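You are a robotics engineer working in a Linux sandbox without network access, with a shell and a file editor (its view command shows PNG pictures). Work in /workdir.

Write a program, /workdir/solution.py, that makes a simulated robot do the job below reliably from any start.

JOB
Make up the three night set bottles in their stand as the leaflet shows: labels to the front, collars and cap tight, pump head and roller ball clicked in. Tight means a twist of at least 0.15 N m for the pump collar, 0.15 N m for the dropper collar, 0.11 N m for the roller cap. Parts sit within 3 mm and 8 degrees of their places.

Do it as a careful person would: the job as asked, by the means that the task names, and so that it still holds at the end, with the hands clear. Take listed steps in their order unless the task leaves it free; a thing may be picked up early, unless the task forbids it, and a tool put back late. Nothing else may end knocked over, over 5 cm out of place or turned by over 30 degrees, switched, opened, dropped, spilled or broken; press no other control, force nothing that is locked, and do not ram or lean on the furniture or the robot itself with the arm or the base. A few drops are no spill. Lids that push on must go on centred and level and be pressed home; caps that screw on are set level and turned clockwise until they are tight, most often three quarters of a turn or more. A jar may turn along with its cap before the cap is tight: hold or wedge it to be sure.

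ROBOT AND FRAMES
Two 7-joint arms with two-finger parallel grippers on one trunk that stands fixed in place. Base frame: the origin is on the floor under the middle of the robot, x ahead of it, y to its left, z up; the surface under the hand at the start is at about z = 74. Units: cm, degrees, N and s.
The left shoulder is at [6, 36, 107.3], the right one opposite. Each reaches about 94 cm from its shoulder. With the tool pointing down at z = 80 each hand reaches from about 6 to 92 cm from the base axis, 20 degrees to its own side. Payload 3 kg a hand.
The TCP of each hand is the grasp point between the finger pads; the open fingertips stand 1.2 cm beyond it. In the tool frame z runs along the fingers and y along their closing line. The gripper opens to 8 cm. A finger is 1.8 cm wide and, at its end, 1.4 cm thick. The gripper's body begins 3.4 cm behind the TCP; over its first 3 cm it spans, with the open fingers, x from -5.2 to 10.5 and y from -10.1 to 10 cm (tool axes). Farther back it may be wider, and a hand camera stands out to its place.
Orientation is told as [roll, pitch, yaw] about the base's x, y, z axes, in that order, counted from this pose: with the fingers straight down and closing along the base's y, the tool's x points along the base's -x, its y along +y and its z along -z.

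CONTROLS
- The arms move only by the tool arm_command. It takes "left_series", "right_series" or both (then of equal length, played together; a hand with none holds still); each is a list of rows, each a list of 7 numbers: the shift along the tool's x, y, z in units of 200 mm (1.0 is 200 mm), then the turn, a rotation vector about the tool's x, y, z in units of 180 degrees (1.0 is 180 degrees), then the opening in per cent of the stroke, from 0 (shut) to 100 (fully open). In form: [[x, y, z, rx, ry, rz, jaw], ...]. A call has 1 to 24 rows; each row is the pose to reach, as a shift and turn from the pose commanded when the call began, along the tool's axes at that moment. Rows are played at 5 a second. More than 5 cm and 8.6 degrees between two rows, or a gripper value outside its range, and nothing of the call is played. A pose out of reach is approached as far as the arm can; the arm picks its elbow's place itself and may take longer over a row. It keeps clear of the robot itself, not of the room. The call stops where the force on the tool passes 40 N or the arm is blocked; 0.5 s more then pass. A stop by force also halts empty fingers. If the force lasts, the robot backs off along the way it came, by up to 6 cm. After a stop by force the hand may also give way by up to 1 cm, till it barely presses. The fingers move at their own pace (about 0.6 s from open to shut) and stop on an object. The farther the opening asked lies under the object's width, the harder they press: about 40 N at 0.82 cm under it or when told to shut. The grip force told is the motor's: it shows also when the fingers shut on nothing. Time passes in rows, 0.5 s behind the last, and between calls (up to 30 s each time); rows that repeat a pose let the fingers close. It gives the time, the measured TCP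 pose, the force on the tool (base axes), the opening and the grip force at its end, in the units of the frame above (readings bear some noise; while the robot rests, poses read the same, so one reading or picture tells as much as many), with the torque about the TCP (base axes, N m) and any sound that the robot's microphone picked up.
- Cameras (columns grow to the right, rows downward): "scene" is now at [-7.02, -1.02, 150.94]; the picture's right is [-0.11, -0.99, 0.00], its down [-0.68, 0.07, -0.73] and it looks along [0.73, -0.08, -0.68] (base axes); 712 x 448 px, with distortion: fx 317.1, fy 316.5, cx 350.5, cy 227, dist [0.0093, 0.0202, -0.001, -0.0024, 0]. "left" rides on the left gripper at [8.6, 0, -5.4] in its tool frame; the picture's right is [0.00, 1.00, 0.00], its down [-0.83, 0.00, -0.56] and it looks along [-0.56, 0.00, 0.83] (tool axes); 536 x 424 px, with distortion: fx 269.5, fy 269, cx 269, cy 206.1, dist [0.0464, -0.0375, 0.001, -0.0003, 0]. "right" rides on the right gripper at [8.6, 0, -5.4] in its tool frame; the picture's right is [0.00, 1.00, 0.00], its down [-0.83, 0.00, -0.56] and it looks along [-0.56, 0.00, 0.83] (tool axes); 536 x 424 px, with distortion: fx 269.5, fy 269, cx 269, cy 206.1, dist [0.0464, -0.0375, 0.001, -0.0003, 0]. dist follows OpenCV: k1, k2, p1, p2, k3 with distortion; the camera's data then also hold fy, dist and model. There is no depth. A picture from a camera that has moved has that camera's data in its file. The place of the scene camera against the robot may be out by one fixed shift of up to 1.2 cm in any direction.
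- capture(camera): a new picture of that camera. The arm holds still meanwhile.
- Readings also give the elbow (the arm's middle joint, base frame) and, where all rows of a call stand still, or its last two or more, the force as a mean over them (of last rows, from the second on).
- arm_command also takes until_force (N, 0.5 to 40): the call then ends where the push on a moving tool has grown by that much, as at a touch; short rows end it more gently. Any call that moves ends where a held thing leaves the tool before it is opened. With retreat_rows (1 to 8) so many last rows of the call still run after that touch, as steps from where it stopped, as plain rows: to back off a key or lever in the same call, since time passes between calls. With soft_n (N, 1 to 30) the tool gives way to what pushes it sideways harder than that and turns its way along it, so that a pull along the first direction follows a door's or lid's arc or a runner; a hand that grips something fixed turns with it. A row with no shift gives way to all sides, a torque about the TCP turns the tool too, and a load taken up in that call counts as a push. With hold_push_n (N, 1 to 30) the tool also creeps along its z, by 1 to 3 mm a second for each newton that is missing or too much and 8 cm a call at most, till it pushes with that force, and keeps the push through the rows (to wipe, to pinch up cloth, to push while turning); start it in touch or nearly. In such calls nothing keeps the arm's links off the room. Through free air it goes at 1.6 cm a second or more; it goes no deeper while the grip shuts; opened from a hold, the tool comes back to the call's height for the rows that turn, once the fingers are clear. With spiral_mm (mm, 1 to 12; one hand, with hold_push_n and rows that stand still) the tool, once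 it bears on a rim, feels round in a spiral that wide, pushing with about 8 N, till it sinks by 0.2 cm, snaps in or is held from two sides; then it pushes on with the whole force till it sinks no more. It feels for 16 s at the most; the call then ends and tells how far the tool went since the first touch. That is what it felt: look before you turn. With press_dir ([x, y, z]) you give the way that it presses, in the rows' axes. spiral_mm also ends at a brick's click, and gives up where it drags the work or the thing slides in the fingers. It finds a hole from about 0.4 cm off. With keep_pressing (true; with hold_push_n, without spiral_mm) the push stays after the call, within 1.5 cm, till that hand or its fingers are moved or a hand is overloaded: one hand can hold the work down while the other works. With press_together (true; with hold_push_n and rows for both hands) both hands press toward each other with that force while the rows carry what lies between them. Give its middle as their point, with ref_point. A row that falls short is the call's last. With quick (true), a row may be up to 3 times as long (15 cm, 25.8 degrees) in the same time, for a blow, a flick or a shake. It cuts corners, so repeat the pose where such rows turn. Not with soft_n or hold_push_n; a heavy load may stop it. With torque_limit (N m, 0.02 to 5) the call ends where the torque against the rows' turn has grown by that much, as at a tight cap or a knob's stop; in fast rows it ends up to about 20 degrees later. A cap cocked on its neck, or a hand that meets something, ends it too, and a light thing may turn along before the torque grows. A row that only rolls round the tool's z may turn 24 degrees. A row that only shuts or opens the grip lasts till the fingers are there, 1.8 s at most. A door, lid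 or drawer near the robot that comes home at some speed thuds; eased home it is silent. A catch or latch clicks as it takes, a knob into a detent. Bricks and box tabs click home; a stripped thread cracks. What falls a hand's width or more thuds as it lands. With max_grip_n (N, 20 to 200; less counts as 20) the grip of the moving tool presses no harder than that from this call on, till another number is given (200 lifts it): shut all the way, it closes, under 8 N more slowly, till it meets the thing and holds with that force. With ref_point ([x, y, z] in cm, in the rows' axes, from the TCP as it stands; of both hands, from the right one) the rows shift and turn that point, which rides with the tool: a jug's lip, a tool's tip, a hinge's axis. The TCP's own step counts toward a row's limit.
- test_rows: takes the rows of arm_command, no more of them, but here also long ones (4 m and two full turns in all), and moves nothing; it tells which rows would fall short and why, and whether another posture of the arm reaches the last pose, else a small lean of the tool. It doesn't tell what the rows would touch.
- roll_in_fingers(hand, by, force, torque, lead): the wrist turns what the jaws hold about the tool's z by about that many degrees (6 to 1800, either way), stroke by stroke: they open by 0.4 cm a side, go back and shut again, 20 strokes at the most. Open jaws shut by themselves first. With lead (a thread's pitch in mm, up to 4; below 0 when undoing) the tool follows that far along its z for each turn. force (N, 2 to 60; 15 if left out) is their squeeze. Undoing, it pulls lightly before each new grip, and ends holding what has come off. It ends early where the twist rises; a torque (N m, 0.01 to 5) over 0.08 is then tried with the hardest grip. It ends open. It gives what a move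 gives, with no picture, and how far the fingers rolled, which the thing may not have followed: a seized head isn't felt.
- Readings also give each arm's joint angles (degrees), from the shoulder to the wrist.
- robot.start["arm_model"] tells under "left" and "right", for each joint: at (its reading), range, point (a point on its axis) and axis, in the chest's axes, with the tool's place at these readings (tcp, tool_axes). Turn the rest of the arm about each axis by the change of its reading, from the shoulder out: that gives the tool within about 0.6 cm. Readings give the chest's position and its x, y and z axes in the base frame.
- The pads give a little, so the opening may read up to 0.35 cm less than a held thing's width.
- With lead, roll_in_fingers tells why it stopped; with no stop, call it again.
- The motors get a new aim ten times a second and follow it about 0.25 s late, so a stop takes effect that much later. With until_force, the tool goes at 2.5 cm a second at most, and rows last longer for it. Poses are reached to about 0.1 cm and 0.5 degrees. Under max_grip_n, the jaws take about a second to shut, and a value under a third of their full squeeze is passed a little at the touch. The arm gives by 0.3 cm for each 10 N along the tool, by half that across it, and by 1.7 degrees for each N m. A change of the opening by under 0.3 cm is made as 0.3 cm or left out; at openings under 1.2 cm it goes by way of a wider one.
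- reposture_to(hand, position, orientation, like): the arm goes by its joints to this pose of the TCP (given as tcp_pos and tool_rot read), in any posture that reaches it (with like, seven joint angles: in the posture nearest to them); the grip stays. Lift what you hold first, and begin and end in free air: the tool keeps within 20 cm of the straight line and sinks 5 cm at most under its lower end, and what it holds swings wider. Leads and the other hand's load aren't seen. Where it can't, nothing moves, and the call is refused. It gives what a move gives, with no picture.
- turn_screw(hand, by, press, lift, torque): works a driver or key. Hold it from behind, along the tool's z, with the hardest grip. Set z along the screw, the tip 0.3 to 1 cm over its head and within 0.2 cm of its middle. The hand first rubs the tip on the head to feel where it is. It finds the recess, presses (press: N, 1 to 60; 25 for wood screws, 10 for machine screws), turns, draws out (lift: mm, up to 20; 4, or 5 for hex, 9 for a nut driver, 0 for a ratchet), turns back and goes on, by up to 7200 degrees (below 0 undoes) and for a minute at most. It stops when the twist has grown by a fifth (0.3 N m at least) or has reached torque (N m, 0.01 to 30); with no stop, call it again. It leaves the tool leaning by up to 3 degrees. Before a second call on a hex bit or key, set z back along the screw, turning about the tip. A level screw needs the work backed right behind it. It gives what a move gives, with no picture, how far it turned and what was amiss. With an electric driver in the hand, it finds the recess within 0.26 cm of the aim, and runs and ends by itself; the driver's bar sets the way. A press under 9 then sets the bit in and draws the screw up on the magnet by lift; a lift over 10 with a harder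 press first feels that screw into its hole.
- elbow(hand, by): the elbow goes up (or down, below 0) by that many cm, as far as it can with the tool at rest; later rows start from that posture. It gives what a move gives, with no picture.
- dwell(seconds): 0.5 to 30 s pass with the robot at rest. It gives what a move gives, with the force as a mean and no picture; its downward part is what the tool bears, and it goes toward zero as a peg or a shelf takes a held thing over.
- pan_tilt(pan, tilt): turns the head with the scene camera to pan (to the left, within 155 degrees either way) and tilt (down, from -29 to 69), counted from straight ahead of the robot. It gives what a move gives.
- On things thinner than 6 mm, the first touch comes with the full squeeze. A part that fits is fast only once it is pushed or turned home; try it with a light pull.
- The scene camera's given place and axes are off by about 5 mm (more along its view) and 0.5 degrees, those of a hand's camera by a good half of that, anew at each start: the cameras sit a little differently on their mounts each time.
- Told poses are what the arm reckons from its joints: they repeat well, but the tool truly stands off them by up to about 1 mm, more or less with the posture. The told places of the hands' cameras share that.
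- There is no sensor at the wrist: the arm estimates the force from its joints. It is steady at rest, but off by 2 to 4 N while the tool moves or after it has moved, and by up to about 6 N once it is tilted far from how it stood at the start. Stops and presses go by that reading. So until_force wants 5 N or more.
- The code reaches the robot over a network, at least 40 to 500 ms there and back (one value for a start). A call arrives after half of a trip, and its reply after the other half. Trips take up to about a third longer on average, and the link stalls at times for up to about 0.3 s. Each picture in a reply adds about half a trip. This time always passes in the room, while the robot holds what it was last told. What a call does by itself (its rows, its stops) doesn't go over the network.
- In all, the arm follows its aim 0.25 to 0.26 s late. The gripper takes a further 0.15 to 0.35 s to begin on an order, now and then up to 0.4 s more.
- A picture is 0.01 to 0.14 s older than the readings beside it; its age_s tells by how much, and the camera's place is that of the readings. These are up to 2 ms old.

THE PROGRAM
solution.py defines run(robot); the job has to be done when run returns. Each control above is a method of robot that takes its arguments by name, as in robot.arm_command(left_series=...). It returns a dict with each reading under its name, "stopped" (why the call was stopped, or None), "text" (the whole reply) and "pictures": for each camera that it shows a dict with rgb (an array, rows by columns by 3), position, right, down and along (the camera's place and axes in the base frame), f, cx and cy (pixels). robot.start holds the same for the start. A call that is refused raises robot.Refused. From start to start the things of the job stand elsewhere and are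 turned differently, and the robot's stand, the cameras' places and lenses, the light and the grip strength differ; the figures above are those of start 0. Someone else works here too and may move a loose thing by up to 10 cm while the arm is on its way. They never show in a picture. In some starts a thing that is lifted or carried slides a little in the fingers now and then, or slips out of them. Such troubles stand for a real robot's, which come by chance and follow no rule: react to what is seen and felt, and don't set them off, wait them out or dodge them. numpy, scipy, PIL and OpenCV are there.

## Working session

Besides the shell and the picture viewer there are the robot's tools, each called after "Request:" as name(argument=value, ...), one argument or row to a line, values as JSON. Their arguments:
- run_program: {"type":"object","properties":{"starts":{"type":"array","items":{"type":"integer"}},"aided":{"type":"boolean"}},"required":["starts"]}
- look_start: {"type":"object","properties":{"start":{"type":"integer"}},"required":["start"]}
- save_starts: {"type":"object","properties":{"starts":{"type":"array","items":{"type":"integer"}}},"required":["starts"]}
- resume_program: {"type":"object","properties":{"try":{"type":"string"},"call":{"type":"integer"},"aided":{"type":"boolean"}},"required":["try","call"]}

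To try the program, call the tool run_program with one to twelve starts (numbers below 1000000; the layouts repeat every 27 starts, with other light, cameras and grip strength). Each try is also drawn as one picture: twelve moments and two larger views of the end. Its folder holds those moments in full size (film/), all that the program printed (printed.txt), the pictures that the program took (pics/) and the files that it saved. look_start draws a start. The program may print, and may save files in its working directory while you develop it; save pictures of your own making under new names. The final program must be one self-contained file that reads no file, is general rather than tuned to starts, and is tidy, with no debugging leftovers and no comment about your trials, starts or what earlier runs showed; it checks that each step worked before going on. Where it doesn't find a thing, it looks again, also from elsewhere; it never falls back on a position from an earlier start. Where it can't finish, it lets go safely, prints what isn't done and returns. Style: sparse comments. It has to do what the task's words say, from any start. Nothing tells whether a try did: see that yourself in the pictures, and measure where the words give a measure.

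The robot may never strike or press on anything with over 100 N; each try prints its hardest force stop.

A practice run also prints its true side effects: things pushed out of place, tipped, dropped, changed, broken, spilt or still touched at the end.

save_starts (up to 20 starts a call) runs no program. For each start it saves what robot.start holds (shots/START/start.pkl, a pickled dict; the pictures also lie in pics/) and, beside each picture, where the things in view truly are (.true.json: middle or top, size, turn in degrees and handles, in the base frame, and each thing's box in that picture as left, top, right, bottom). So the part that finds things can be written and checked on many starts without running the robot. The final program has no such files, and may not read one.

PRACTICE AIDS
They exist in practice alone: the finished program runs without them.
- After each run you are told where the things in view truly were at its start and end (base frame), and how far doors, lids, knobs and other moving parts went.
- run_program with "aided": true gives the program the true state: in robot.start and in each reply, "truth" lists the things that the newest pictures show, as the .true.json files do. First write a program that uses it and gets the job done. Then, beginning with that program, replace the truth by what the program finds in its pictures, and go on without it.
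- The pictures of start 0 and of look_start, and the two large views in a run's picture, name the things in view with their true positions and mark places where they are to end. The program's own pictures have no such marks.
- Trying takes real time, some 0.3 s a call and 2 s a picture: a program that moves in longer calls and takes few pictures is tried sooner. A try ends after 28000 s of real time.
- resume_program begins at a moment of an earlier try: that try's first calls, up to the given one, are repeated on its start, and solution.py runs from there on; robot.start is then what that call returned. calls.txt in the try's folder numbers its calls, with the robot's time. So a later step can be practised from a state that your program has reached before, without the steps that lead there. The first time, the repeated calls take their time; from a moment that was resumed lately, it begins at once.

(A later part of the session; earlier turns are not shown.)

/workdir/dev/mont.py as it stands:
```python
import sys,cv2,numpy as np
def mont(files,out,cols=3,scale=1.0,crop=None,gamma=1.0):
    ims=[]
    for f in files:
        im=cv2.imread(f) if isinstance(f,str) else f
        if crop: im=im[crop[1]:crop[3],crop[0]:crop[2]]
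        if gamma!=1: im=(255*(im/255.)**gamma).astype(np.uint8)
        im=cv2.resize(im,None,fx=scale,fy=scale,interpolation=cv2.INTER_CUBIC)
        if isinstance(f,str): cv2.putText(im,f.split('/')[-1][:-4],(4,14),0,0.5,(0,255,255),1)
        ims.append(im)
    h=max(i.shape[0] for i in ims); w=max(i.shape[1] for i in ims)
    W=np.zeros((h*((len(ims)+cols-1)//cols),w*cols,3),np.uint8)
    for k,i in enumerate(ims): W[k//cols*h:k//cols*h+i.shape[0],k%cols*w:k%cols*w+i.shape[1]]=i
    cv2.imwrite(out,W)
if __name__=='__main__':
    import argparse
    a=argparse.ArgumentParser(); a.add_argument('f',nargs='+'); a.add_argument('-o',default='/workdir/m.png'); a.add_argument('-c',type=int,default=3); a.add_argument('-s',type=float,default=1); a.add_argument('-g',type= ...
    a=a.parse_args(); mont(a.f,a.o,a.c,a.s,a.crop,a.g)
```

```bash
cd /workdir; cat dev/dbg.py; cat dev/tr.py dev/lv.py dev/mkres.py
```

```text
import pickle as _pk, time as _time, builtins as _bi
np.set_printoptions(suppress=True, linewidth=200, precision=2)
_LOG = open("log.txt", "w")
_N = [0]
_TR = {}
_JOB = [None]; _TZ = [0]
NAMES={'bottle stand':'stand','dropper pipette':'pipette','left serum tray':'left tray','right serum tray':'right tray'}
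def log(*a):
    _bi.print(f"[{_N[0]}]", *a, file=_LOG, flush=True)
def print(*a):
    log("!!", *a); MAX_TROUBLES[0] -= 1
    if str(a[0]).startswith("Not done"): _bi.print(*a)
def seed_truth(t):
    t = t or []
    for x in (t if isinstance(t, list) else t["things"]): _TR[NAMES.get(x["name"], x["name"])] = dict(x, n=_N[0])
_call = Arm.call
class Abort(BaseException): pass
LIMIT = [2400]; _T0 = []; MAX_TROUBLES = [6]
def _dcall(self, control, **k):
    _N[0] += 1
    if not _T0: _T0.append(self.readings["t"])
    if self.readings["t"] - _T0[0] > LIMIT[0] or MAX_TROUBLES[0] < 0: raise Abort()
    try: r = _call(self, control, **k)
    except Trouble as e: log("  CALL FAILED", control, e); raise
    seed_truth(r.get("truth"))
    if "torque_limit" in k: _TZ[0] = self.twist
    opts = {a: b for a, b in k.items() if not a.endswith("_series")}
    extra = [l for l in r["text"].split("\n") if not l.startswith(("t:", "left_", "right_", "chest", "head pan", "left joints", "right joints", "pictures"))]
    if control != "capture":
        log(f"  {r['t']:.0f}s {self.side[0]} {control[:4]}{len(k.get(self.side + '_series', []))} {opts or ''} p{self.pos} r{r[self.side + '_tool_rot']} F{r[self.side + '_ft_force']} Tz{r[self.side + '_ft_torque'][2]} g{self.gap}/{r[self.side + '_grasp_force']}", *extra)
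    else:
        p = r["pictures"][k["camera"]]; j = _JOB[0]
        state = dict(things={n: (b.pos, b.axes) for n, b in j.things.items()}, mounted=list(j.mounted), hold=self.hold and (self.hold.name, self.hold.offset, self.hold.axes), level=self.level)
        _pk.dump((dict(p, rgb=cv2.imencode(".png", p["rgb"])[1]), dict({a: b for a, b in self.readings.items() if a not in ("pictures", "text", "arm_model")}, state=state), self.side, self.mount, self.eye_in_tool), open(f"v{_N[0]:04d}.pkl", "wb"))
        log("  capture", k["camera"])
    return r
Arm.call = _dcall
def truth_body(name):
    t = _TR[name]; p = np.array(t["centre"], float); R = about_z(t["yaw"])
    p[2] -= {"stand": 1.4, "lotion bottle": 5, "serum bottle": 4, "eye gel bottle": 3.6, "pump collar": .9, "dropper collar": .9, "roller cap": 1.6, "pump head": .9, "pump stem": -2.6, "pipette": -1.4, "roller ball": .3}.get(name, p[2] - 74)
    if name == "pump head": p += R @ [0, .75, 0]
    return Body(None, p, R)
def err(name, body):
    if name not in _TR or body is None: return f"{None if body is None else body.pos}"
    t = truth_body(name)
    return f"{body.pos} e{body.pos - t.pos}" + ("" if name in ROUND else f" eyaw {wrap(body.yaw - t.yaw):.1f}") + f" tilt {body.tilt:.1f}/{_TR[name].get('tilt')}" + (" STALE" if _TR[name]["n"] < _N[0] - 3 else "")
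_LAST = {}
def _note(fname):
    f = globals()[fname]
    def g(*a, **k):
        r = f(*a, **k); _LAST.setdefault(fname, []).append(round(float(r), 2)); return r
    globals()[fname] = g
for _f in ("fit", "likeness", "calibrate_on_stand", "calibrate_on_pads"): _note(_f)
def _hook(cls, m, after=None):
    f = getattr(cls, m, None)
    if f is None: return
    def g(self, *a, **k):
        names = [x for x in a if isinstance(x, str)]; saved = dict(_LAST); _LAST.clear()
        if after is None: log("==", m, *names)
        try: r = f(self, *a, **k)
        except Trouble:
            if after: log("-- FAILED", m, *names, {a: b[-4:] for a, b in _LAST.items()})
            raise
        if after: log("--", m, *names, after(self, r, *a), *[f"{a[:4]}{b[-4:]}" for a, b in _LAST.items()])
        _LAST.clear(); _LAST.update(saved)
        return r
    setattr(cls, m, g)
for _m in ("survey", "bring_stand_near", "fit_part", "search", "let_go", "screw", "start_thread", "level_cap", "true_nozzle", "click_in", "press_again", "put_down", "stand_up"): _hook(Job, _m)
_hook(Job, "calibrate", lambda j, r, a: f"{a.side} {a.mount} {err('stand', j.stand)}")
_hook(Job, "find_things", lambda j, r, a, c, v: "".join(f"\n     {n} {j.scores.get(n, 0):.2f} {err(n, b)}" for n, b in j.things.items() if apart(b.pos, c) < 20 and 'holder' not in n))
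_hook(Job, "measure", lambda j, r, a, n: err(n, j.things[n]))
_hook(Job, "still_there", lambda j, r, n, v: r)
_hook(Job, "find_stand", lambda j, r, a: err("stand", j.stand))
_hook(Job, "track_stand", lambda j, r, *a: f"{r} {err('stand', j.stand)}")
_hook(Job, "inspect", lambda j, r, a, n: " | ".join(f"{m[:7]} {err(m, j.things[m])}" for m in j.mounted if m == bottle_of(n)))
_hook(Job, "check_load", lambda j, r, a, v: f"{a.hold.name} {r} {err(a.hold.name, a.load)}")
_hook(Job, "lower", lambda j, r, a, g, rest: f"{a.hold.name} left {a.load.pos[2] - g.pos[2]:.2f} {a.load.pos - g.pos}")
_hook(Job, "sits", lambda j, r, a, n, *x: f"{r} miss {j.things[n].pos - j.seat_of(n).pos} yaw {wrap(j.things[n].yaw - j.stand.yaw):.1f} {err(n, j.things[n])} {_t(n)}")
def _t(n): t = _TR.get(n, {}); return f"true {t.get('centre')} y{t.get('yaw')} t{t.get('tilt')}"
def _tt(a):
    return (f"rel {(_TR['pump stem']['yaw'] - _TR['lotion bottle']['yaw']) % 22.5} " if _TR else "") + " | ".join(f"{_TR[n]['centre'][2]} y{_TR[n]['yaw']} t{_TR[n]['tilt']}" for n in ("pump collar", "pump stem", "lotion bottle") if n in _TR)
_hook(Job, "feel_collar", lambda j, r, a: f"{r:.2f}")
_hook(Job, "see_collar", lambda j, r, a: f"{r and round(r, 2)} {_tt(a)}")
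_hook(Job, "let_slip_in", lambda j, r, a, h, s: f"{h:.2f} {s:.1f} {r} {a.sounds}")
_hook(Job, "stroke", lambda j, r, a, n, *x: f"{x} {r[0]:.0f} {r[1]} Tz {_TZ[0]} {a.sounds} before: {_t(n)}")
_hook(Job, "turn_home", lambda j, r, a, n: f"{r} turned {j.turned:.0f}")
_hook(Job, "pick", lambda j, r, a, n, g: f"{a.side} yaw {a.yaw:.0f} pitch {math.degrees(math.asin(a.axes[2, 0])):.0f} gap {a.gap}")
_init = Job.__init__
def _dinit(self, robot):
    _init(self, robot); _JOB[0] = self; seed_truth(robot.start.get("truth"))
Job.__init__ = _dinit
_run = run
def run(robot):
    try: _run(robot)
    except Abort: log("ABORTED"); _bi.print("ABORTED")
    except Exception as e:
        import traceback; log(traceback.format_exc()); _bi.print("CRASH", repr(e)[:200])
    log("END", *[f"\n  {n} {t['centre']} y{t['yaw']} t{t.get('tilt')}" for n, t in _TR.items()])
import sys, glob, pickle
run, lo, hi = sys.argv[1], int(sys.argv[2]), int(sys.argv[3]); names = sys.argv[4:]
for f in sorted(glob.glob(f"/workdir/runs/{run}/v*.pkl")):
    n = int(f[-8:-4])
    if lo <= n <= hi:
        r = pickle.load(open(f, "rb"))[1]; t = r.get("truth") or []
        t = t if isinstance(t, list) else t["things"]
        print(n, *[f"{x['name'][:8]} {x['centre']} {x['foot_top_z']} y{x['yaw']} t{x.get('tilt')} |" for x in t if any(k in x["name"] for k in names)])
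import sys,pickle,glob,numpy as np,cv2
from mont import mont
def loadv(run,n):
    p,st,side,mount,eye=pickle.load(open(f'{run}/v{n:04d}.pkl','rb')); p['rgb']=cv2.imdecode(p['rgb'],1); return p,st,side,mount,eye
if __name__=='__main__':
    import argparse
    a=argparse.ArgumentParser(); a.add_argument('run'); a.add_argument('n',nargs='+',type=int); a.add_argument('-c',type=int,default=4); a.add_argument('-s',type=float,default=1.5); a.add_argument('-g',type=float,default=.65); a.add_argument('--crop',type=int,nargs=4,default=[130,40,410,330]); a.add_argument('-o',default='/workdir/m.png')
    a=a.parse_args(); run=sorted(glob.glob('/workdir/runs/'+a.run+'*'))[0]; ims=[]
    for n in a.n:
        im=cv2.rotate(loadv(run,n)[0]['rgb'][...,::-1],cv2.ROTATE_180)[a.crop[1]:a.crop[3],a.crop[0]:a.crop[2]].copy(); cv2.putText(im,str(n),(3,12),0,.4,(0,255,255)); ims.append(im)
    mont(ims,a.o,a.c,a.s,gamma=a.g)
"""mkres.py RUN CALL X.py : solution.py that resumes with the job's state as of the last capture before CALL and runs X.py's experiment(job)"""
import sys, glob, pickle, subprocess, numpy as np
run, call, x = sys.argv[1], int(sys.argv[2]), sys.argv[3]
caps = [f for f in sorted(glob.glob(f"/workdir/runs/{run}/v*.pkl")) if int(f[-8:-4]) <= call]
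arms = {}
for f in caps[::-1]:
    p, r, side, mount, eye = pickle.load(open(f, "rb"))
    if f == caps[-1]: state = r["state"]
    if side not in arms and f != caps[0]: arms[side] = (list(map(float, mount)), list(map(float, eye)), float(r["state"]["level"]))
    if len(arms) == 2: break
start = pickle.load(open(f"/workdir/shots/{int(run.split('start')[1]) % 27}/start.pkl", "rb"))
tol = lambda v: np.asarray(v).tolist()
model = {s: {k: tol(v) for k, v in m.items()} for s, m in start["arm_model"].items() if s in ("left", "right")}
things = {n: (tol(p), tol(a)) for n, (p, a) in state["things"].items()}
hold = state["hold"] and (state["hold"][0], tol(state["hold"][1]), tol(state["hold"][2]))
open("/workdir/dev/res.py", "w").write(f'''
_ARMS = {arms!r}
_MODEL = {model!r}
_THINGS = {things!r}
def _run(robot):
    class P:
        start = dict(robot.start, arm_model=_MODEL, pictures={{s: dict(position=np.zeros(3)) for s in ("left", "right")}})
        def __getattr__(self, k): return getattr(robot, k)
    job = Job(P())
    for a in job.arms:
        m, e, a.level = _ARMS[a.side]; a.mount, a.eye_in_tool = np.array(m), np.array(e)
        a.opening = 0.0 if a.readings[a.side + "_grasp_force"] > 5 else a.gap
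    job.things = {{n: Body(SHAPES[n.split()[-1] if n in TRAYS else n], p, x) for n, (p, x) in _THINGS.items()}}
    job.mounted = {state["mounted"]!r}
    job.scores = {{n: 0.4 for n in job.things}}
    job.old_hold = {hold!r}
    experiment(job)
def TT(a, *names):
    a.look(); log("TRUE", *[f"{{n[:8]}} {{_TR[n]['centre']}} {{_TR[n]['foot_top_z']}} y{{_TR[n]['yaw']}} t{{_TR[n]['tilt']}} |" for n in names or ("pump collar", "pump stem", "lotion bottle")])
''')
subprocess.run(["/workdir/dev/mk.sh", "dbg.py", "res.py", x])
print(state["mounted"], hold and hold[0])
```

```bash
cd /workdir; for s in 66 67 68 69 70 76 77; do echo "=== $s"; grep -n '!!' runs/089_start$s/log.txt | cut -c1-160; done
```

```text
=== 66
318:[223] !! the grip missed the pump stem
340:[237] !! the grip missed the pump collar
427:[283] !! the pump collar can't be found
512:[327] !! the pump collar can't be found
597:[371] !! the pump collar can't be found
682:[415] !! the pump collar can't be found
684:[415] !! Not done: pump collar, pump head, pipette, dropper collar, roller ball, roller cap
=== 67
993:[787] !! the pump head doesn't sit right
1003:[791] !! the pump head doesn't sit right
1013:[795] !! the pump head doesn't sit right
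1023:[799] !! the pump head doesn't sit right
1033:[803] !! the pump head doesn't sit right
1043:[807] !! the pump head doesn't sit right
1045:[807] !! Not done: pump head, pipette, dropper collar, roller ball, roller cap
=== 68
1113:[846] !! the right arm was stopped: stopped in row 6 (right hand): the force on the tool changed by as much as was asked; the commanded pose now lies on th
1128:[854] !! the right arm was stopped: stopped in row 6 (right hand): the force on the tool changed by as much as was asked; the commanded pose now lies on th
1143:[862] !! the right arm was stopped: stopped in row 6 (right hand): the force on the tool changed by as much as was asked; the commanded pose now lies on th
1158:[870] !! the right arm was stopped: stopped in row 5 (right hand): the force on the tool changed by as much as was asked; the commanded pose now lies on th
1191:[893] !! the roller cap doesn't sit right
1221:[913] !! the roller cap doesn't sit right
1223:[913] !! Not done: roller cap
=== 69
72:[45] !! the stand slipped out of the fingers
1301:[1043] !! the pump collar doesn't find its thread
1860:[1469] !! the roller cap doesn't sit right
1874:[1477] !! the roller cap is no longer where it was
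1964:[1522] !! the roller cap can't be found
2055:[1568] !! the roller cap can't be found
2146:[1614] !! the roller cap can't be found
=== 70
74:[47] !! the stand slipped out of the fingers
668:[504] !! the pump head doesn't sit right
678:[508] !! the pump head doesn't sit right
688:[512] !! the pump head doesn't sit right
698:[516] !! the pump head doesn't sit right
708:[520] !! the pump head doesn't sit right
718:[524] !! the pump head doesn't sit right
720:[524] !! Not done: pump head, pipette, dropper collar, roller ball, roller cap
=== 76
72:[45] !! the stand slipped out of the fingers
304:[211] !! the pump collar has moved
319:[220] !! the pump collar is no longer where it was
1492:[1206] !! the pump collar doesn't find its thread
=== 77
276:[192] !! the pump collar has moved
290:[200] !! the pump collar is no longer where it was
313:[213] !! the left arm was stopped: stopped in row 4 (left hand): the force on the tool passed its limit at 52 N (the readings are from after the stop); the 
327:[222] !! the left arm was stopped: stopped in row 3 (left hand): the force on the tool passed its limit at 49 N (the readings are from after the stop); the 
341:[231] !! the left arm was stopped: stopped in row 3 (left hand): the force on the tool passed its limit at 41 N (the readings are from after the stop); the 
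355:[240] !! the left arm was stopped: stopped in row 3 (left hand): the force on the tool passed its limit at 58 N (the readings are from after the stop); the 
357:[240] !! Not done: pump collar, pump head, pipette, dropper collar, roller ball, roller cap
```

```bash
cd /workdir; for s in 66 67 68 69 70 71 72 73 74 75 76; do echo "=== $s  slips: $(grep -c 'let_slip_in' runs/089_start$s/log.txt) feels: $(grep -c 'feel_collar' runs/089_start$s/log.txt) held: $(grep 'let_slip_in' runs/089_start$s/log.txt | grep -c True)"; grep -n '== start_thread\|== screw pump\|== fit_part pump head' runs/089_start$s/log.txt | cut -c1-100 | tr '\n' ' '; echo; done
```

```text
=== 66  slips: 1 feels: 1 held: 0
295:[205] == start_thread 330:[229] == start_thread 
=== 67  slips: 36 feels: 12 held: 0
276:[195] == start_thread 853:[680] == screw pump collar 946:[753] == fit_part pump head 995:[787] == fit_part pump head 1005:[791] == fit_part pump head 1015:[795] == fit_part pump head 1025:[799] == fit_part pump head 1035:[803] == fit_part pump head 
=== 68  slips: 12 feels: 7 held: 0
301:[211] == start_thread 508:[383] == screw pump collar 612:[467] == fit_part pump head 
=== 69  slips: 74 feels: 19 held: 0
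328:[229] == start_thread 1311:[1047] == start_thread 1404:[1125] == screw pump collar 1487:[1190] == fit_part pump head 
=== 70  slips: 13 feels: 4 held: 0
328:[229] == start_thread 536:[403] == screw pump collar 625:[474] == fit_part pump head 670:[504] == fit_part pump head 680:[508] == fit_part pump head 690:[512] == fit_part pump head 700:[516] == fit_part pump head 710:[520] == fit_part pump head 
=== 71  slips: 14 feels: 6 held: 0
318:[220] == start_thread 559:[423] == screw pump collar 646:[492] == fit_part pump head 
=== 72  slips: 6 feels: 3 held: 0
302:[212] == start_thread 422:[313] == screw pump collar 504:[377] == fit_part pump head 
=== 73  slips: 4 feels: 4 held: 0
338:[239] == start_thread 443:[328] == screw pump collar 531:[398] == fit_part pump head 
=== 74  slips: 13 feels: 6 held: 0
280:[198] == start_thread 522:[403] == screw pump collar 616:[477] == fit_part pump head 
=== 75  slips: 8 feels: 4 held: 0
305:[214] == start_thread 458:[343] == screw pump collar 549:[414] == fit_part pump head 
=== 76  slips: 94 feels: 30 held: 0
371:[253] == start_thread 1503:[1211] == start_thread 
```

```bash
cd /workdir; sed -n 270,345p runs/089_start66/log.txt | cut -c1-230
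```

```text
[188] -- still_there pump collar True fit[0.71]
[189]   330s l arm_4 {'until_force': 10} p[69.08 37.04 76.07] r[0.2, -0.1, -0.1] F[0.2, 1.0, -0.4] Tz-0.05 g4.59/0.1
[190]   331s l arm_2  p[69.1  36.97 75.81] r[0.2, -0.1, -0.1] F[-0.6, -0.2, 0.1] Tz0.02 g4.59/0.1
[191]   334s l arm_4 {'max_grip_n': 20} p[69.   36.94 75.81] r[0.2, -0.1, -0.1] F[-0.8, -1.3, 0.1] Tz0.0 g3.17/18.1
[192]   334s l arm_1  p[69.04 36.95 76.8 ] r[0.2, -0.1, -0.1] F[0.1, 0.4, -2.1] Tz-0.07 g3.17/18.0
[192] -- pick pump collar left yaw -0 pitch -0 gap 3.17
[193]   337s l arm_7  p[69.   37.02 92.74] r[0.2, -0.1, -0.1] F[-0.4, -0.4, 0.0] Tz-0.08 g3.17/17.7
[194]   339s l arm_10  p[72.14  9.27 92.93] r[-0.2, -0.1, 0.5] F[0.5, -0.7, -1.1] Tz0.06 g3.17/17.4
[195]   340s l arm_2  p[72.06  9.27 90.18] r[0.3, 0.0, 0.0] F[-0.9, -0.2, 0.0] Tz0.06 g3.17/17.8
[196]   capture left
[196] -- check_load pump collar None [72.11  9.28 88.76] e[ 0.01 -0.02 -0.04] tilt 0.1/0 fit[0.52]
[196] -- still_there stand True fit[0.56]
[197]   342s l arm_4  p[72.08  9.27 87.65] r[0.3, 0.0, 0.0] F[-1.2, 0.4, -1.1] Tz-0.06 g3.17/17.8
[198]   343s l arm_2  p[72.09  9.27 87.45] r[0.3, 0.0, 0.0] F[-0.4, 0.5, -0.8] Tz0.0 g3.17/17.8
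[199]   347s l arm_20 {'until_force': 6} p[72.12  9.26 86.08] r[0.3, 0.0, 0.0] F[0.2, -0.1, -0.5] Tz-0.18 g3.17/17.6 stopped in row 19 (left hand): the force on the tool changed by as much as was asked; the commanded pose now lies
[199] -- lower pump collar left 0.12 [0.05 0.01 0.12]
[200]   349s l arm_3  p[72.13  9.26 86.08] r[0.3, 0.0, 0.0] F[0.3, -0.2, -0.9] Tz-0.18 g4.16/0.0
[201]   350s l arm_3  p[72.08  9.25 89.1 ] r[0.3, 0.0, 0.0] F[0.3, -0.6, -0.3] Tz-0.03 g4.16/0.0
[202]   353s l arm_10  p[72.75  8.24 92.86] r[0.3, -0.2, -57.2] F[0.2, -0.3, -1.5] Tz0.01 g4.16/0.0
[203]   capture left
[204]   356s l arm_12  p[73.35  9.56 92.9 ] r[-0.1, 0.0, 6.9] F[-1.5, -1.2, -1.6] Tz-0.1 g4.16/0.0
[205]   capture left
[205] -- track_stand True [71.99  3.08 73.96] e[-0.01  0.08 -0.04] eyaw 0.3 tilt 0.0/0 fit[0.65]
[205] -- inspect pump collar lotion  [71.94  9.39 74.72] e[-0.06  0.09 -0.08] eyaw 0.8 tilt 0.0/0 fit[0.65]
[205] -- sits pump collar True miss [ 0.1  -0.07  1.18] yaw -0.0 [72.04  9.32 84.65] e[-0.06  0.02  0.15] tilt 1.8/5 true [72.1, 9.3, 85.4] y-89.0 t5 fit[0.57]
[205] == start_thread
[206]   359s l arm_10  p[71.94  9.43 90.04] r[0.4, 0.0, 62.9] F[1.6, 1.2, -0.9] Tz-0.03 g4.16/0.2
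[207]   361s l arm_6 {'until_force': 10} p[72.01  9.38 85.68] r[-0.1, -0.3, 62.8] F[-0.1, 0.4, -0.4] Tz0.02 g4.16/0.0
[208]   362s l arm_2  p[71.94  9.4  85.48] r[0.0, -0.3, 62.8] F[0.5, 0.1, 0.3] Tz0.06 g4.16/0.0
[209]   364s l arm_4 {'max_grip_n': 33} p[71.94  9.39 85.5 ] r[-0.2, 0.1, 63.1] F[-0.4, -1.3, -0.6] Tz-0.05 g3.17/29.8
[210]   365s l arm_3  p[72.03  9.32 85.26] r[-0.6, 0.1, 63.2] F[-0.8, 2.0, 5.8] Tz0.02 g3.14/29.6
[211]   368s l arm_13 {'torque_limit': 0.5} p[71.97  9.34 85.27] r[0.2, -0.5, -26.7] F[0.3, -1.0, 5.3] Tz0.04 g3.14/29.1
[212]   370s l arm_3  p[71.97  9.34 85.31] r[0.2, -0.4, -26.8] F[-0.3, -0.8, -1.5] Tz-0.03 g4.26/0.2
[212] -- stroke pump collar (90, 0.5) 90 False Tz 0.04  before: true [71.7, 8.9, 85.5] y180.0 t6
[213]   371s l arm_2  p[71.93  9.38 88.79] r[0.1, -0.2, -26.9] F[-0.3, -0.8, -2.2] Tz-0.13 g4.26/0.0
[214]   373s l arm_5  p[71.94  9.41 91.03] r[-0.2, 0.1, 0.5] F[-1.5, -1.1, -0.5] Tz-0.06 g4.26/0.0
[215]   374s l arm_2  p[71.97  9.41 89.05] r[0.3, 0.0, -0.1] F[0.9, -0.8, -1.3] Tz0.02 g3.17/30.2
[216]   375s l arm_2  p[71.95  9.38 88.23] r[-0.1, 0.0, 0.5] F[-0.8, -0.3, 0.9] Tz-0.02 g3.17/30.2
[217]   380s l arm_21 {'until_force': 6} p[72.03  9.32 86.63] r[-0.1, 0.0, 0.6] F[-0.8, -0.4, 0.1] Tz0.02 g3.14/30.0 stopped in row 21 (left hand): the force on the tool changed by as much as was asked; the commanded pose now lies
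[218]   382s l arm_6  p[71.91  9.33 86.6 ] r[-0.1, 0.0, 0.6] F[-0.2, 0.3, -0.4] Tz-0.06 g3.14/30.5
[219]   383s l arm_1  p[71.93  9.34 87.09] r[-0.1, 0.0, 0.6] F[-1.3, -0.7, -0.4] Tz-0.08 g3.14/29.7
[219] -- feel_collar 86.60
[220]   384s l arm_2  p[71.92  9.43 89.05] r[-0.1, 0.0, 0.6] F[0.4, 0.5, -1.9] Tz-0.08 g3.14/29.7
[221]   capture left
[221] -- see_collar 83.95 rel 0.5 89.1 y-153.0 t2 | 83.1 y-112.0 t2 | 79.8 y-90.0 t0 fit[0.8, 0.31]
[222]   385s l arm_2  p[71.95  9.41 87.7 ] r[-0.1, 0.0, 0.6] F[0.4, 0.6, 0.5] Tz0.12 g3.14/30.1
[223]   386s l arm_4 {'max_grip_n': 20} p[71.95  9.41 87.67] r[-0.1, 0.0, 0.1] F[0.9, -0.7, 1.2] Tz0.11 g3.17/18.3
[223] -- FAILED let_slip_in {}
[223] !! the grip missed the pump stem
[223] == let_go
[224]   388s l arm_3  p[71.95  9.41 87.67] r[-0.1, 0.0, 0.1] F[0.9, -0.8, 1.2] Tz0.11 g4.16/0.1
[225]   389s l arm_3  p[71.93  9.43 90.63] r[-0.1, 0.0, 0.1] F[-0.5, 1.2, -2.5] Tz-0.12 g4.16/0.1
[225] == fit_part pump collar
[226]   392s l arm_10  p[72.75  8.22 92.97] r[0.1, 0.0, -57.2] F[0.1, -0.1, -1.4] Tz-0.16 g4.16/0.0
[227]   capture left
[228]   396s l arm_12  p[73.37  9.63 92.84] r[-0.2, 0.1, 7.0] F[-0.7, -1.3, -0.1] Tz-0.03 g4.16/0.2
[229]   capture left
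[229] -- track_stand True [72.03  3.06 73.97] e[ 0.03  0.06 -0.03] eyaw 0.3 tilt 0.0/0 fit[0.68]
[229] -- inspect pump collar lotion  [72.01  9.45 74.72] e[ 0.01  0.05 -0.08] eyaw 0.2 tilt 0.0/0 fit[0.61]
[229] -- sits pump collar True miss [ 0.07  0.1  -0.3 ] yaw 0.0 [72.07  9.55 83.17] e[-1.23  0.45 -8.83] tilt 0.7/2 true [73.3, 9.1, 92.9] y-147.0 t2 fit[0.33]
[229] == start_thread
[230]   399s l arm_10  p[72.02  9.43 89.99] r[0.1, 0.0, 62.9] F[0.7, -1.4, -0.4] Tz-0.04 g4.16/0.1
[231]   401s l arm_6 {'until_force': 10} p[72.08  9.46 86.31] r[-0.6, -0.2, 63.3] F[0.3, -0.6, 8.8] Tz-0.07 g4.16/0.5
[232]   402s l arm_2  p[72.3   9.33 85.87] r[-0.5, -0.2, 63.2] F[2.7, -2.0, 12.4] Tz-0.02 g4.26/2.2
[233]   403s l arm_2  p[71.74  9.59 84.95] r[0.6, 0.3, 63.1] F[0.6, -0.4, 7.6] Tz0.04 g4.16/0.1
[234]   404s l arm_2  p[71.93  9.46 85.08] r[0.5, 0.2, 63.0] F[-0.1, -1.5, -1.3] Tz-0.04 g4.16/0.1
[235]   405s l arm_2  p[71.93  9.45 85.39] r[0.5, 0.2, 63.0] F[-0.7, -0.8, -0.7] Tz-0.06 g4.16/0.0
[236]   406s l arm_2  p[72.01  9.48 85.54] r[0.5, 0.2, 63.0] F[-1.2, 0.2, 0.5] Tz0.08 g4.16/0.0
[237]   408s l arm_4 {'max_grip_n': 33} p[72.03  9.48 85.54] r[0.4, 0.2, 63.0] F[-1.0, 0.2, 0.7] Tz0.08 g2.31/30.3
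[237] -- FAILED stroke pump collar {}
[237] !! the grip missed the pump collar
[237] == let_go
[238]   410s l arm_3  p[72.02  9.48 85.53] r[0.4, 0.2, 63.0] F[-0.5, -0.2, -1.1] Tz0.06 g3.3/0.2
[239]   411s l arm_3  p[72.02  9.48 88.52] r[0.4, 0.2, 63.0] F[0.2, 0.9, -2.0] Tz-0.1 g3.3/0.0
[239] == fit_part pump collar
[239] == search pump collar
```

```bash
cd /workdir; grep 'see_collar\|feel_collar\|-- stroke' runs/089_start76/log.txt | cut -c1-120 | awk '{printf "%s\n", $0}' | sed 's/fit.*//; s/-- //; s/see_collar/see/; s/| 79.8.*//' | head -140
```

```text
[261] stroke pump collar (90, 0.5) 90 False Tz 0.04  before: true [63.1, -2.3, 85.4] y170.0 t1
[268] feel_collar 87.46
[270] see 84.42 rel 14.5 85.4 y170.0 t2 | 83.1 y-98.0 t2 
[279] see 84.5 rel 1.0 85.4 y-180.0 t1 | 83.1 y-89.0 t1 
[292] see 84.28 rel 14.0 85.2 y-167.0 t0 | 82.9 y-76.0 t1 
[297] feel_collar 87.32
[306] stroke pump collar (120, 0.8) 120 False Tz -0.01  before: true [63.1, -2.3, 85.4] y72.0 t1
[313] feel_collar 87.44
[327] see 84.35 rel 18.0 85.2 y82.0 t0 | 83.0 y-72.0 t1 
[337] see 84.51 rel 7.5 85.4 y94.0 t2 | 83.1 y-60.0 t2 
[354] see 84.27 rel 19.5 85.2 y104.0 t0 | 83.0 y-49.0 t1 
[359] feel_collar 87.42
[368] see 84.48 rel 4.0 85.4 y112.0 t1 | 83.1 y-42.0 t1 
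[382] see 84.52 rel 18.0 85.4 y125.0 t2 | 83.1 y-28.0 t2 
[394] see 84.41 rel 2.5 85.4 y129.0 t1 | 83.1 y-20.0 t1 
[404] see 84.29 rel 13.5 85.2 y141.0 t0 | 82.9 y-9.0 t1 
[409] feel_collar 87.30
[418] stroke pump collar (120, 0.8) 120 False Tz 0.03  before: true [63.1, -2.2, 85.4] y22.0 t1
[425] feel_collar 87.44
[437] see 84.47 rel 0.0 85.4 y38.0 t2 | 83.1 y-1.0 t2 
[449] see 84.55 rel 12.0 85.4 y47.0 t1 | 83.1 y11.0 t1 
[461] see 84.52 rel 15.0 85.4 y43.0 t2 | 83.1 y14.0 t2 
[471] see 84.49 rel 13.0 85.4 y53.0 t2 | 83.1 y12.0 t2 
[481] see 84.45 rel 21.0 85.4 y60.0 t2 | 83.1 y20.0 t2 
[490] see 84.49 rel 14.5 85.4 y77.0 t2 | 83.1 y36.0 t2 
[499] see 84.46 rel 0.0 85.4 y84.0 t2 | 83.1 y44.0 t2 
[508] see 84.46 rel 13.0 85.4 y97.0 t2 | 83.1 y57.0 t2 
[519] see 84.52 rel 18.0 85.4 y104.0 t0 | 83.1 y62.0 t0 
[528] see 84.47 rel 3.5 85.4 y112.0 t2 | 83.1 y70.0 t2 
[542] see 84.53 rel 17.5 85.4 y127.0 t1 | 83.1 y84.0 t1 
[550] see 84.29 rel 3.0 85.2 y136.0 t0 | 83.0 y92.0 t1 
[555] feel_collar 87.44
[565] see 84.46 rel 14.0 85.4 y149.0 t1 | 83.1 y103.0 t1 
[574] see 84.45 rel 18.0 85.4 y159.0 t2 | 83.1 y107.0 t2 
[583] see 84.41 rel 1.5 85.4 y165.0 t2 | 83.1 y113.0 t2 
[593] see 84.29 rel 15.5 85.2 y179.0 t0 | 82.9 y127.0 t1 
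[598] feel_collar 87.42
[610] see 84.43 rel 2.0 85.4 y-176.0 t2 | 83.1 y137.0 t2 
[621] see 84.47 rel 11.0 85.4 y-167.0 t2 | 83.1 y146.0 t2 
[632] see 84.58 rel 20.0 85.4 y-156.0 t0 | 83.1 y155.0 t0 
[645] see 84.46 rel 1.5 85.4 y-152.0 t2 | 83.1 y159.0 t2 
[655] see 84.36 rel 12.5 85.2 y-140.0 t0 | 82.9 y170.0 t1 
[661] feel_collar 87.33
[670] stroke pump collar (120, 0.8) 120 False Tz -0.01  before: true [63.1, -2.3, 85.4] y102.0 t1
[677] feel_collar 87.42
[687] see 84.55 rel 9.5 85.4 y116.0 t1 | 83.1 y167.0 t1 
[698] see 84.51 rel 12.5 85.4 y124.0 t2 | 83.1 y171.0 t2 
[709] see 84.68 rel 17.5 85.4 y133.0 t4 | 83.1 y176.0 t2 
[722] see 84.42 rel 3.0 85.4 y142.0 t2 | 83.1 y-177.0 t2 
[732] see 84.29 rel 15.0 85.2 y154.0 t0 | 82.9 y-165.0 t1 
[738] feel_collar 87.42
[748] see 84.48 rel 11.5 85.4 y171.0 t2 | 83.1 y-146.0 t2 
[762] see 84.33 rel 18.5 85.2 y180.0 t0 | 83.0 y-139.0 t1 
[768] feel_collar 87.43
[776] see 84.42 rel 10.0 85.4 y-162.0 t2 | 83.1 y-126.0 t2 
[786] see 84.61 rel 9.5 85.4 y-148.0 t5 | 83.1 y-103.0 t4 
[796] see 84.5 rel 0.0 85.4 y-134.0 t2 | 83.1 y-89.0 t2 
[808] see 84.29 rel 14.0 85.2 y-120.0 t0 | 82.9 y-75.0 t1 
[813] feel_collar 87.39
[824] see 84.52 rel 0.5 85.4 y-114.0 t2 | 83.1 y-67.0 t2 
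[834] see 84.53 rel 12.5 85.4 y-103.0 t2 | 83.1 y-55.0 t2 
[847] see 84.61 rel 22.0 85.4 y-98.0 t5 | 83.1 y-68.0 t3 
[857] see 84.48 rel 0.5 85.4 y-88.0 t1 | 83.1 y-67.0 t1 
[868] see 84.45 rel 12.5 85.4 y-74.0 t1 | 83.1 y-55.0 t1 
[880] see 84.45 rel 20.5 85.4 y-69.0 t2 | 83.1 y-47.0 t2 
[889] see 84.31 rel 4.0 85.2 y-62.0 t0 | 83.0 y-41.0 t1 
[894] feel_collar 87.47
[907] see 84.45 rel 13.0 85.4 y-50.0 t1 | 83.1 y-31.0 t1 
[918] see 84.46 rel 0.5 85.4 y-44.0 t2 | 83.1 y-21.0 t2 
[930] see 84.28 rel 13.5 85.2 y-30.0 t0 | 82.9 y-8.0 t1 
[937] feel_collar 87.35
[946] see 84.49 rel 6.0 85.4 y-16.0 t2 | 83.1 y6.0 t2 
[956] see 84.31 rel 15.0 85.2 y-7.0 t0 | 82.9 y15.0 t1 
[961] feel_collar 87.41
[973] see 84.45 rel 10.5 85.4 y10.0 t2 | 83.1 y33.0 t2 
[983] see 84.38 rel 19.5 85.2 y18.0 t0 | 83.0 y42.0 t1 
[989] feel_collar 87.39
[1006] see 84.31 rel 9.0 85.2 y31.0 t1 | 83.0 y54.0 t1 
[1011] feel_collar 87.32
[1020] stroke pump collar (120, 0.8) 120 False Tz 0.03  before: true [63.0, -2.3, 85.4] y-89.0 t2
[1028] feel_collar 87.46
[1039] see 84.45 rel 12.0 85.4 y-72.0 t2 | 83.1 y56.0 t2 
[1049] see 84.53 rel 16.0 85.4 y-69.0 t2 | 83.1 y60.0 t2 
[1058] see 84.24 rel 4.5 85.2 y-56.0 t0 | 83.0 y71.0 t1 
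[1064] feel_collar 87.48
[1080] see 84.4 rel 13.5 85.4 y-50.0 t2 | 83.1 y81.0 t2 
[1089] see 84.48 rel 21.5 85.4 y-44.0 t1 | 83.1 y89.0 t1 
[1097] see 84.27 rel 15.0 85.2 y-31.0 t0 | 82.9 y104.0 t1 
[1102] feel_collar 87.34
[1112] see 84.5 rel 17.0 85.4 y-29.0 t2 | 83.1 y107.0 t2 
[1125] see 84.51 rel 4.5 85.4 y-18.0 t2 | 83.1 y117.0 t2 
[1138] see 84.29 rel 16.5 85.2 y-6.0 t0 | 82.9 y129.0 t1 
[1144] feel_collar 87.44
[1160] see 84.46 rel 4.0 85.4 y4.0 t1 | 83.1 y138.0 t1 
[1172] see 84.5 rel 17.0 85.4 y8.0 t1 | 83.1 y151.0 t1 
[1185] see 84.5 rel 16.0 85.4 y-2.0 t1 | 83.1 y151.0 t1 
[1196] see 84.44 rel 1.5 85.4 y7.0 t2 | 83.1 y159.0 t2 
[1220] stroke pump collar (90, 0.5) 90 False Tz 0.09  before: true [63.1, -2.3, 85.4] y-67.0 t1
[1228] feel_collar 87.52
[1230] see 84.56 rel 12.5 85.4 y-67.0 t1 | 83.1 y170.0 t1 
[1240] see 84.64 rel 18.5 85.4 y-56.0 t1 | 83.1 y176.0 t1 
[1250] see 84.59 rel 10.0 85.4 y-44.0 t0 | 83.1 y-170.0 t0 
[1258] see 84.55 rel 15.0 85.4 y-46.0 t2 | 83.1 y-165.0 t2 
[1267] see 84.41 rel 3.5 85.2 y-33.0 t0 | 83.0 y-154.0 t1 
[1272] feel_collar 87.58
[1281] see 84.6 rel 10.5 85.4 y-27.0 t1 | 83.1 y-147.0 t1 
[1291] see 84.37 rel 19.5 85.2 y-19.0 t0 | 83.0 y-138.0 t1 
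[1296] feel_collar 87.54
[1306] see 84.58 rel 17.0 85.4 y3.0 t1 | 83.1 y-118.0 t1 
[1317] see 84.55 rel 1.5 85.4 y10.0 t1 | 83.1 y-111.0 t1 
[1331] see 84.39 rel 14.5 85.2 y22.0 t0 | 82.9 y-98.0 t1 
[1337] feel_collar 87.50
[1344] see 84.62 rel 6.0 85.4 y36.0 t2 | 83.1 y-84.0 t2 
[1355] see 84.46 rel 19.0 85.4 y48.0 t2 | 83.1 y-71.0 t2 
[1361] feel_collar 87.55
[1370] see 84.64 rel 22.0 85.4 y60.0 t1 | 83.1 y-69.0 t1 
[1383] see 84.62 rel 6.5 85.4 y68.0 t1 | 83.1 y-62.0 t1 
[1394] see 84.58 rel 17.5 85.4 y79.0 t1 | 83.1 y-51.0 t1 
[1403] see 84.6 rel 13.5 85.4 y90.0 t1 | 83.1 y-10.0 t1 
[1415] see 84.6 rel 18.5 85.4 y97.0 t1 | 83.1 y-5.0 t1 
[1425] see 84.55 rel 12.0 85.4 y112.0 t2 | 83.1 y11.0 t2 
[1433] see 84.43 rel 22.0 85.2 y121.0 t0 | 83.0 y21.0 t1 
[1439] feel_collar 87.53
[1452] see 84.59 rel 3.5 85.4 y125.0 t2 | 83.1 y25.0 t2 
[1462] see 84.38 rel 17.5 85.2 y139.0 t0 | 83.0 y39.0 t1 
[1467] feel_collar 87.54
[1479] see 84.58 rel 20.5 85.4 y146.0 t1 | 83.1 y43.0 t1 
[1487] see 84.64 rel 11.0 85.4 y158.0 t2 | 83.1 y56.0 t2 
[1497] see 84.59 rel 0.5 85.4 y174.0 t2 | 83.1 y68.0 t2 
[1509] see 84.44 rel 7.5 85.2 y-177.0 t0 | 82.9 y75.0 t1 
[1514] feel_collar 87.40
[1523] stroke pump collar (120, 0.8) 120 False Tz 0.08  before: true [63.1, -2.2, 85.1] y62.0 t0
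```

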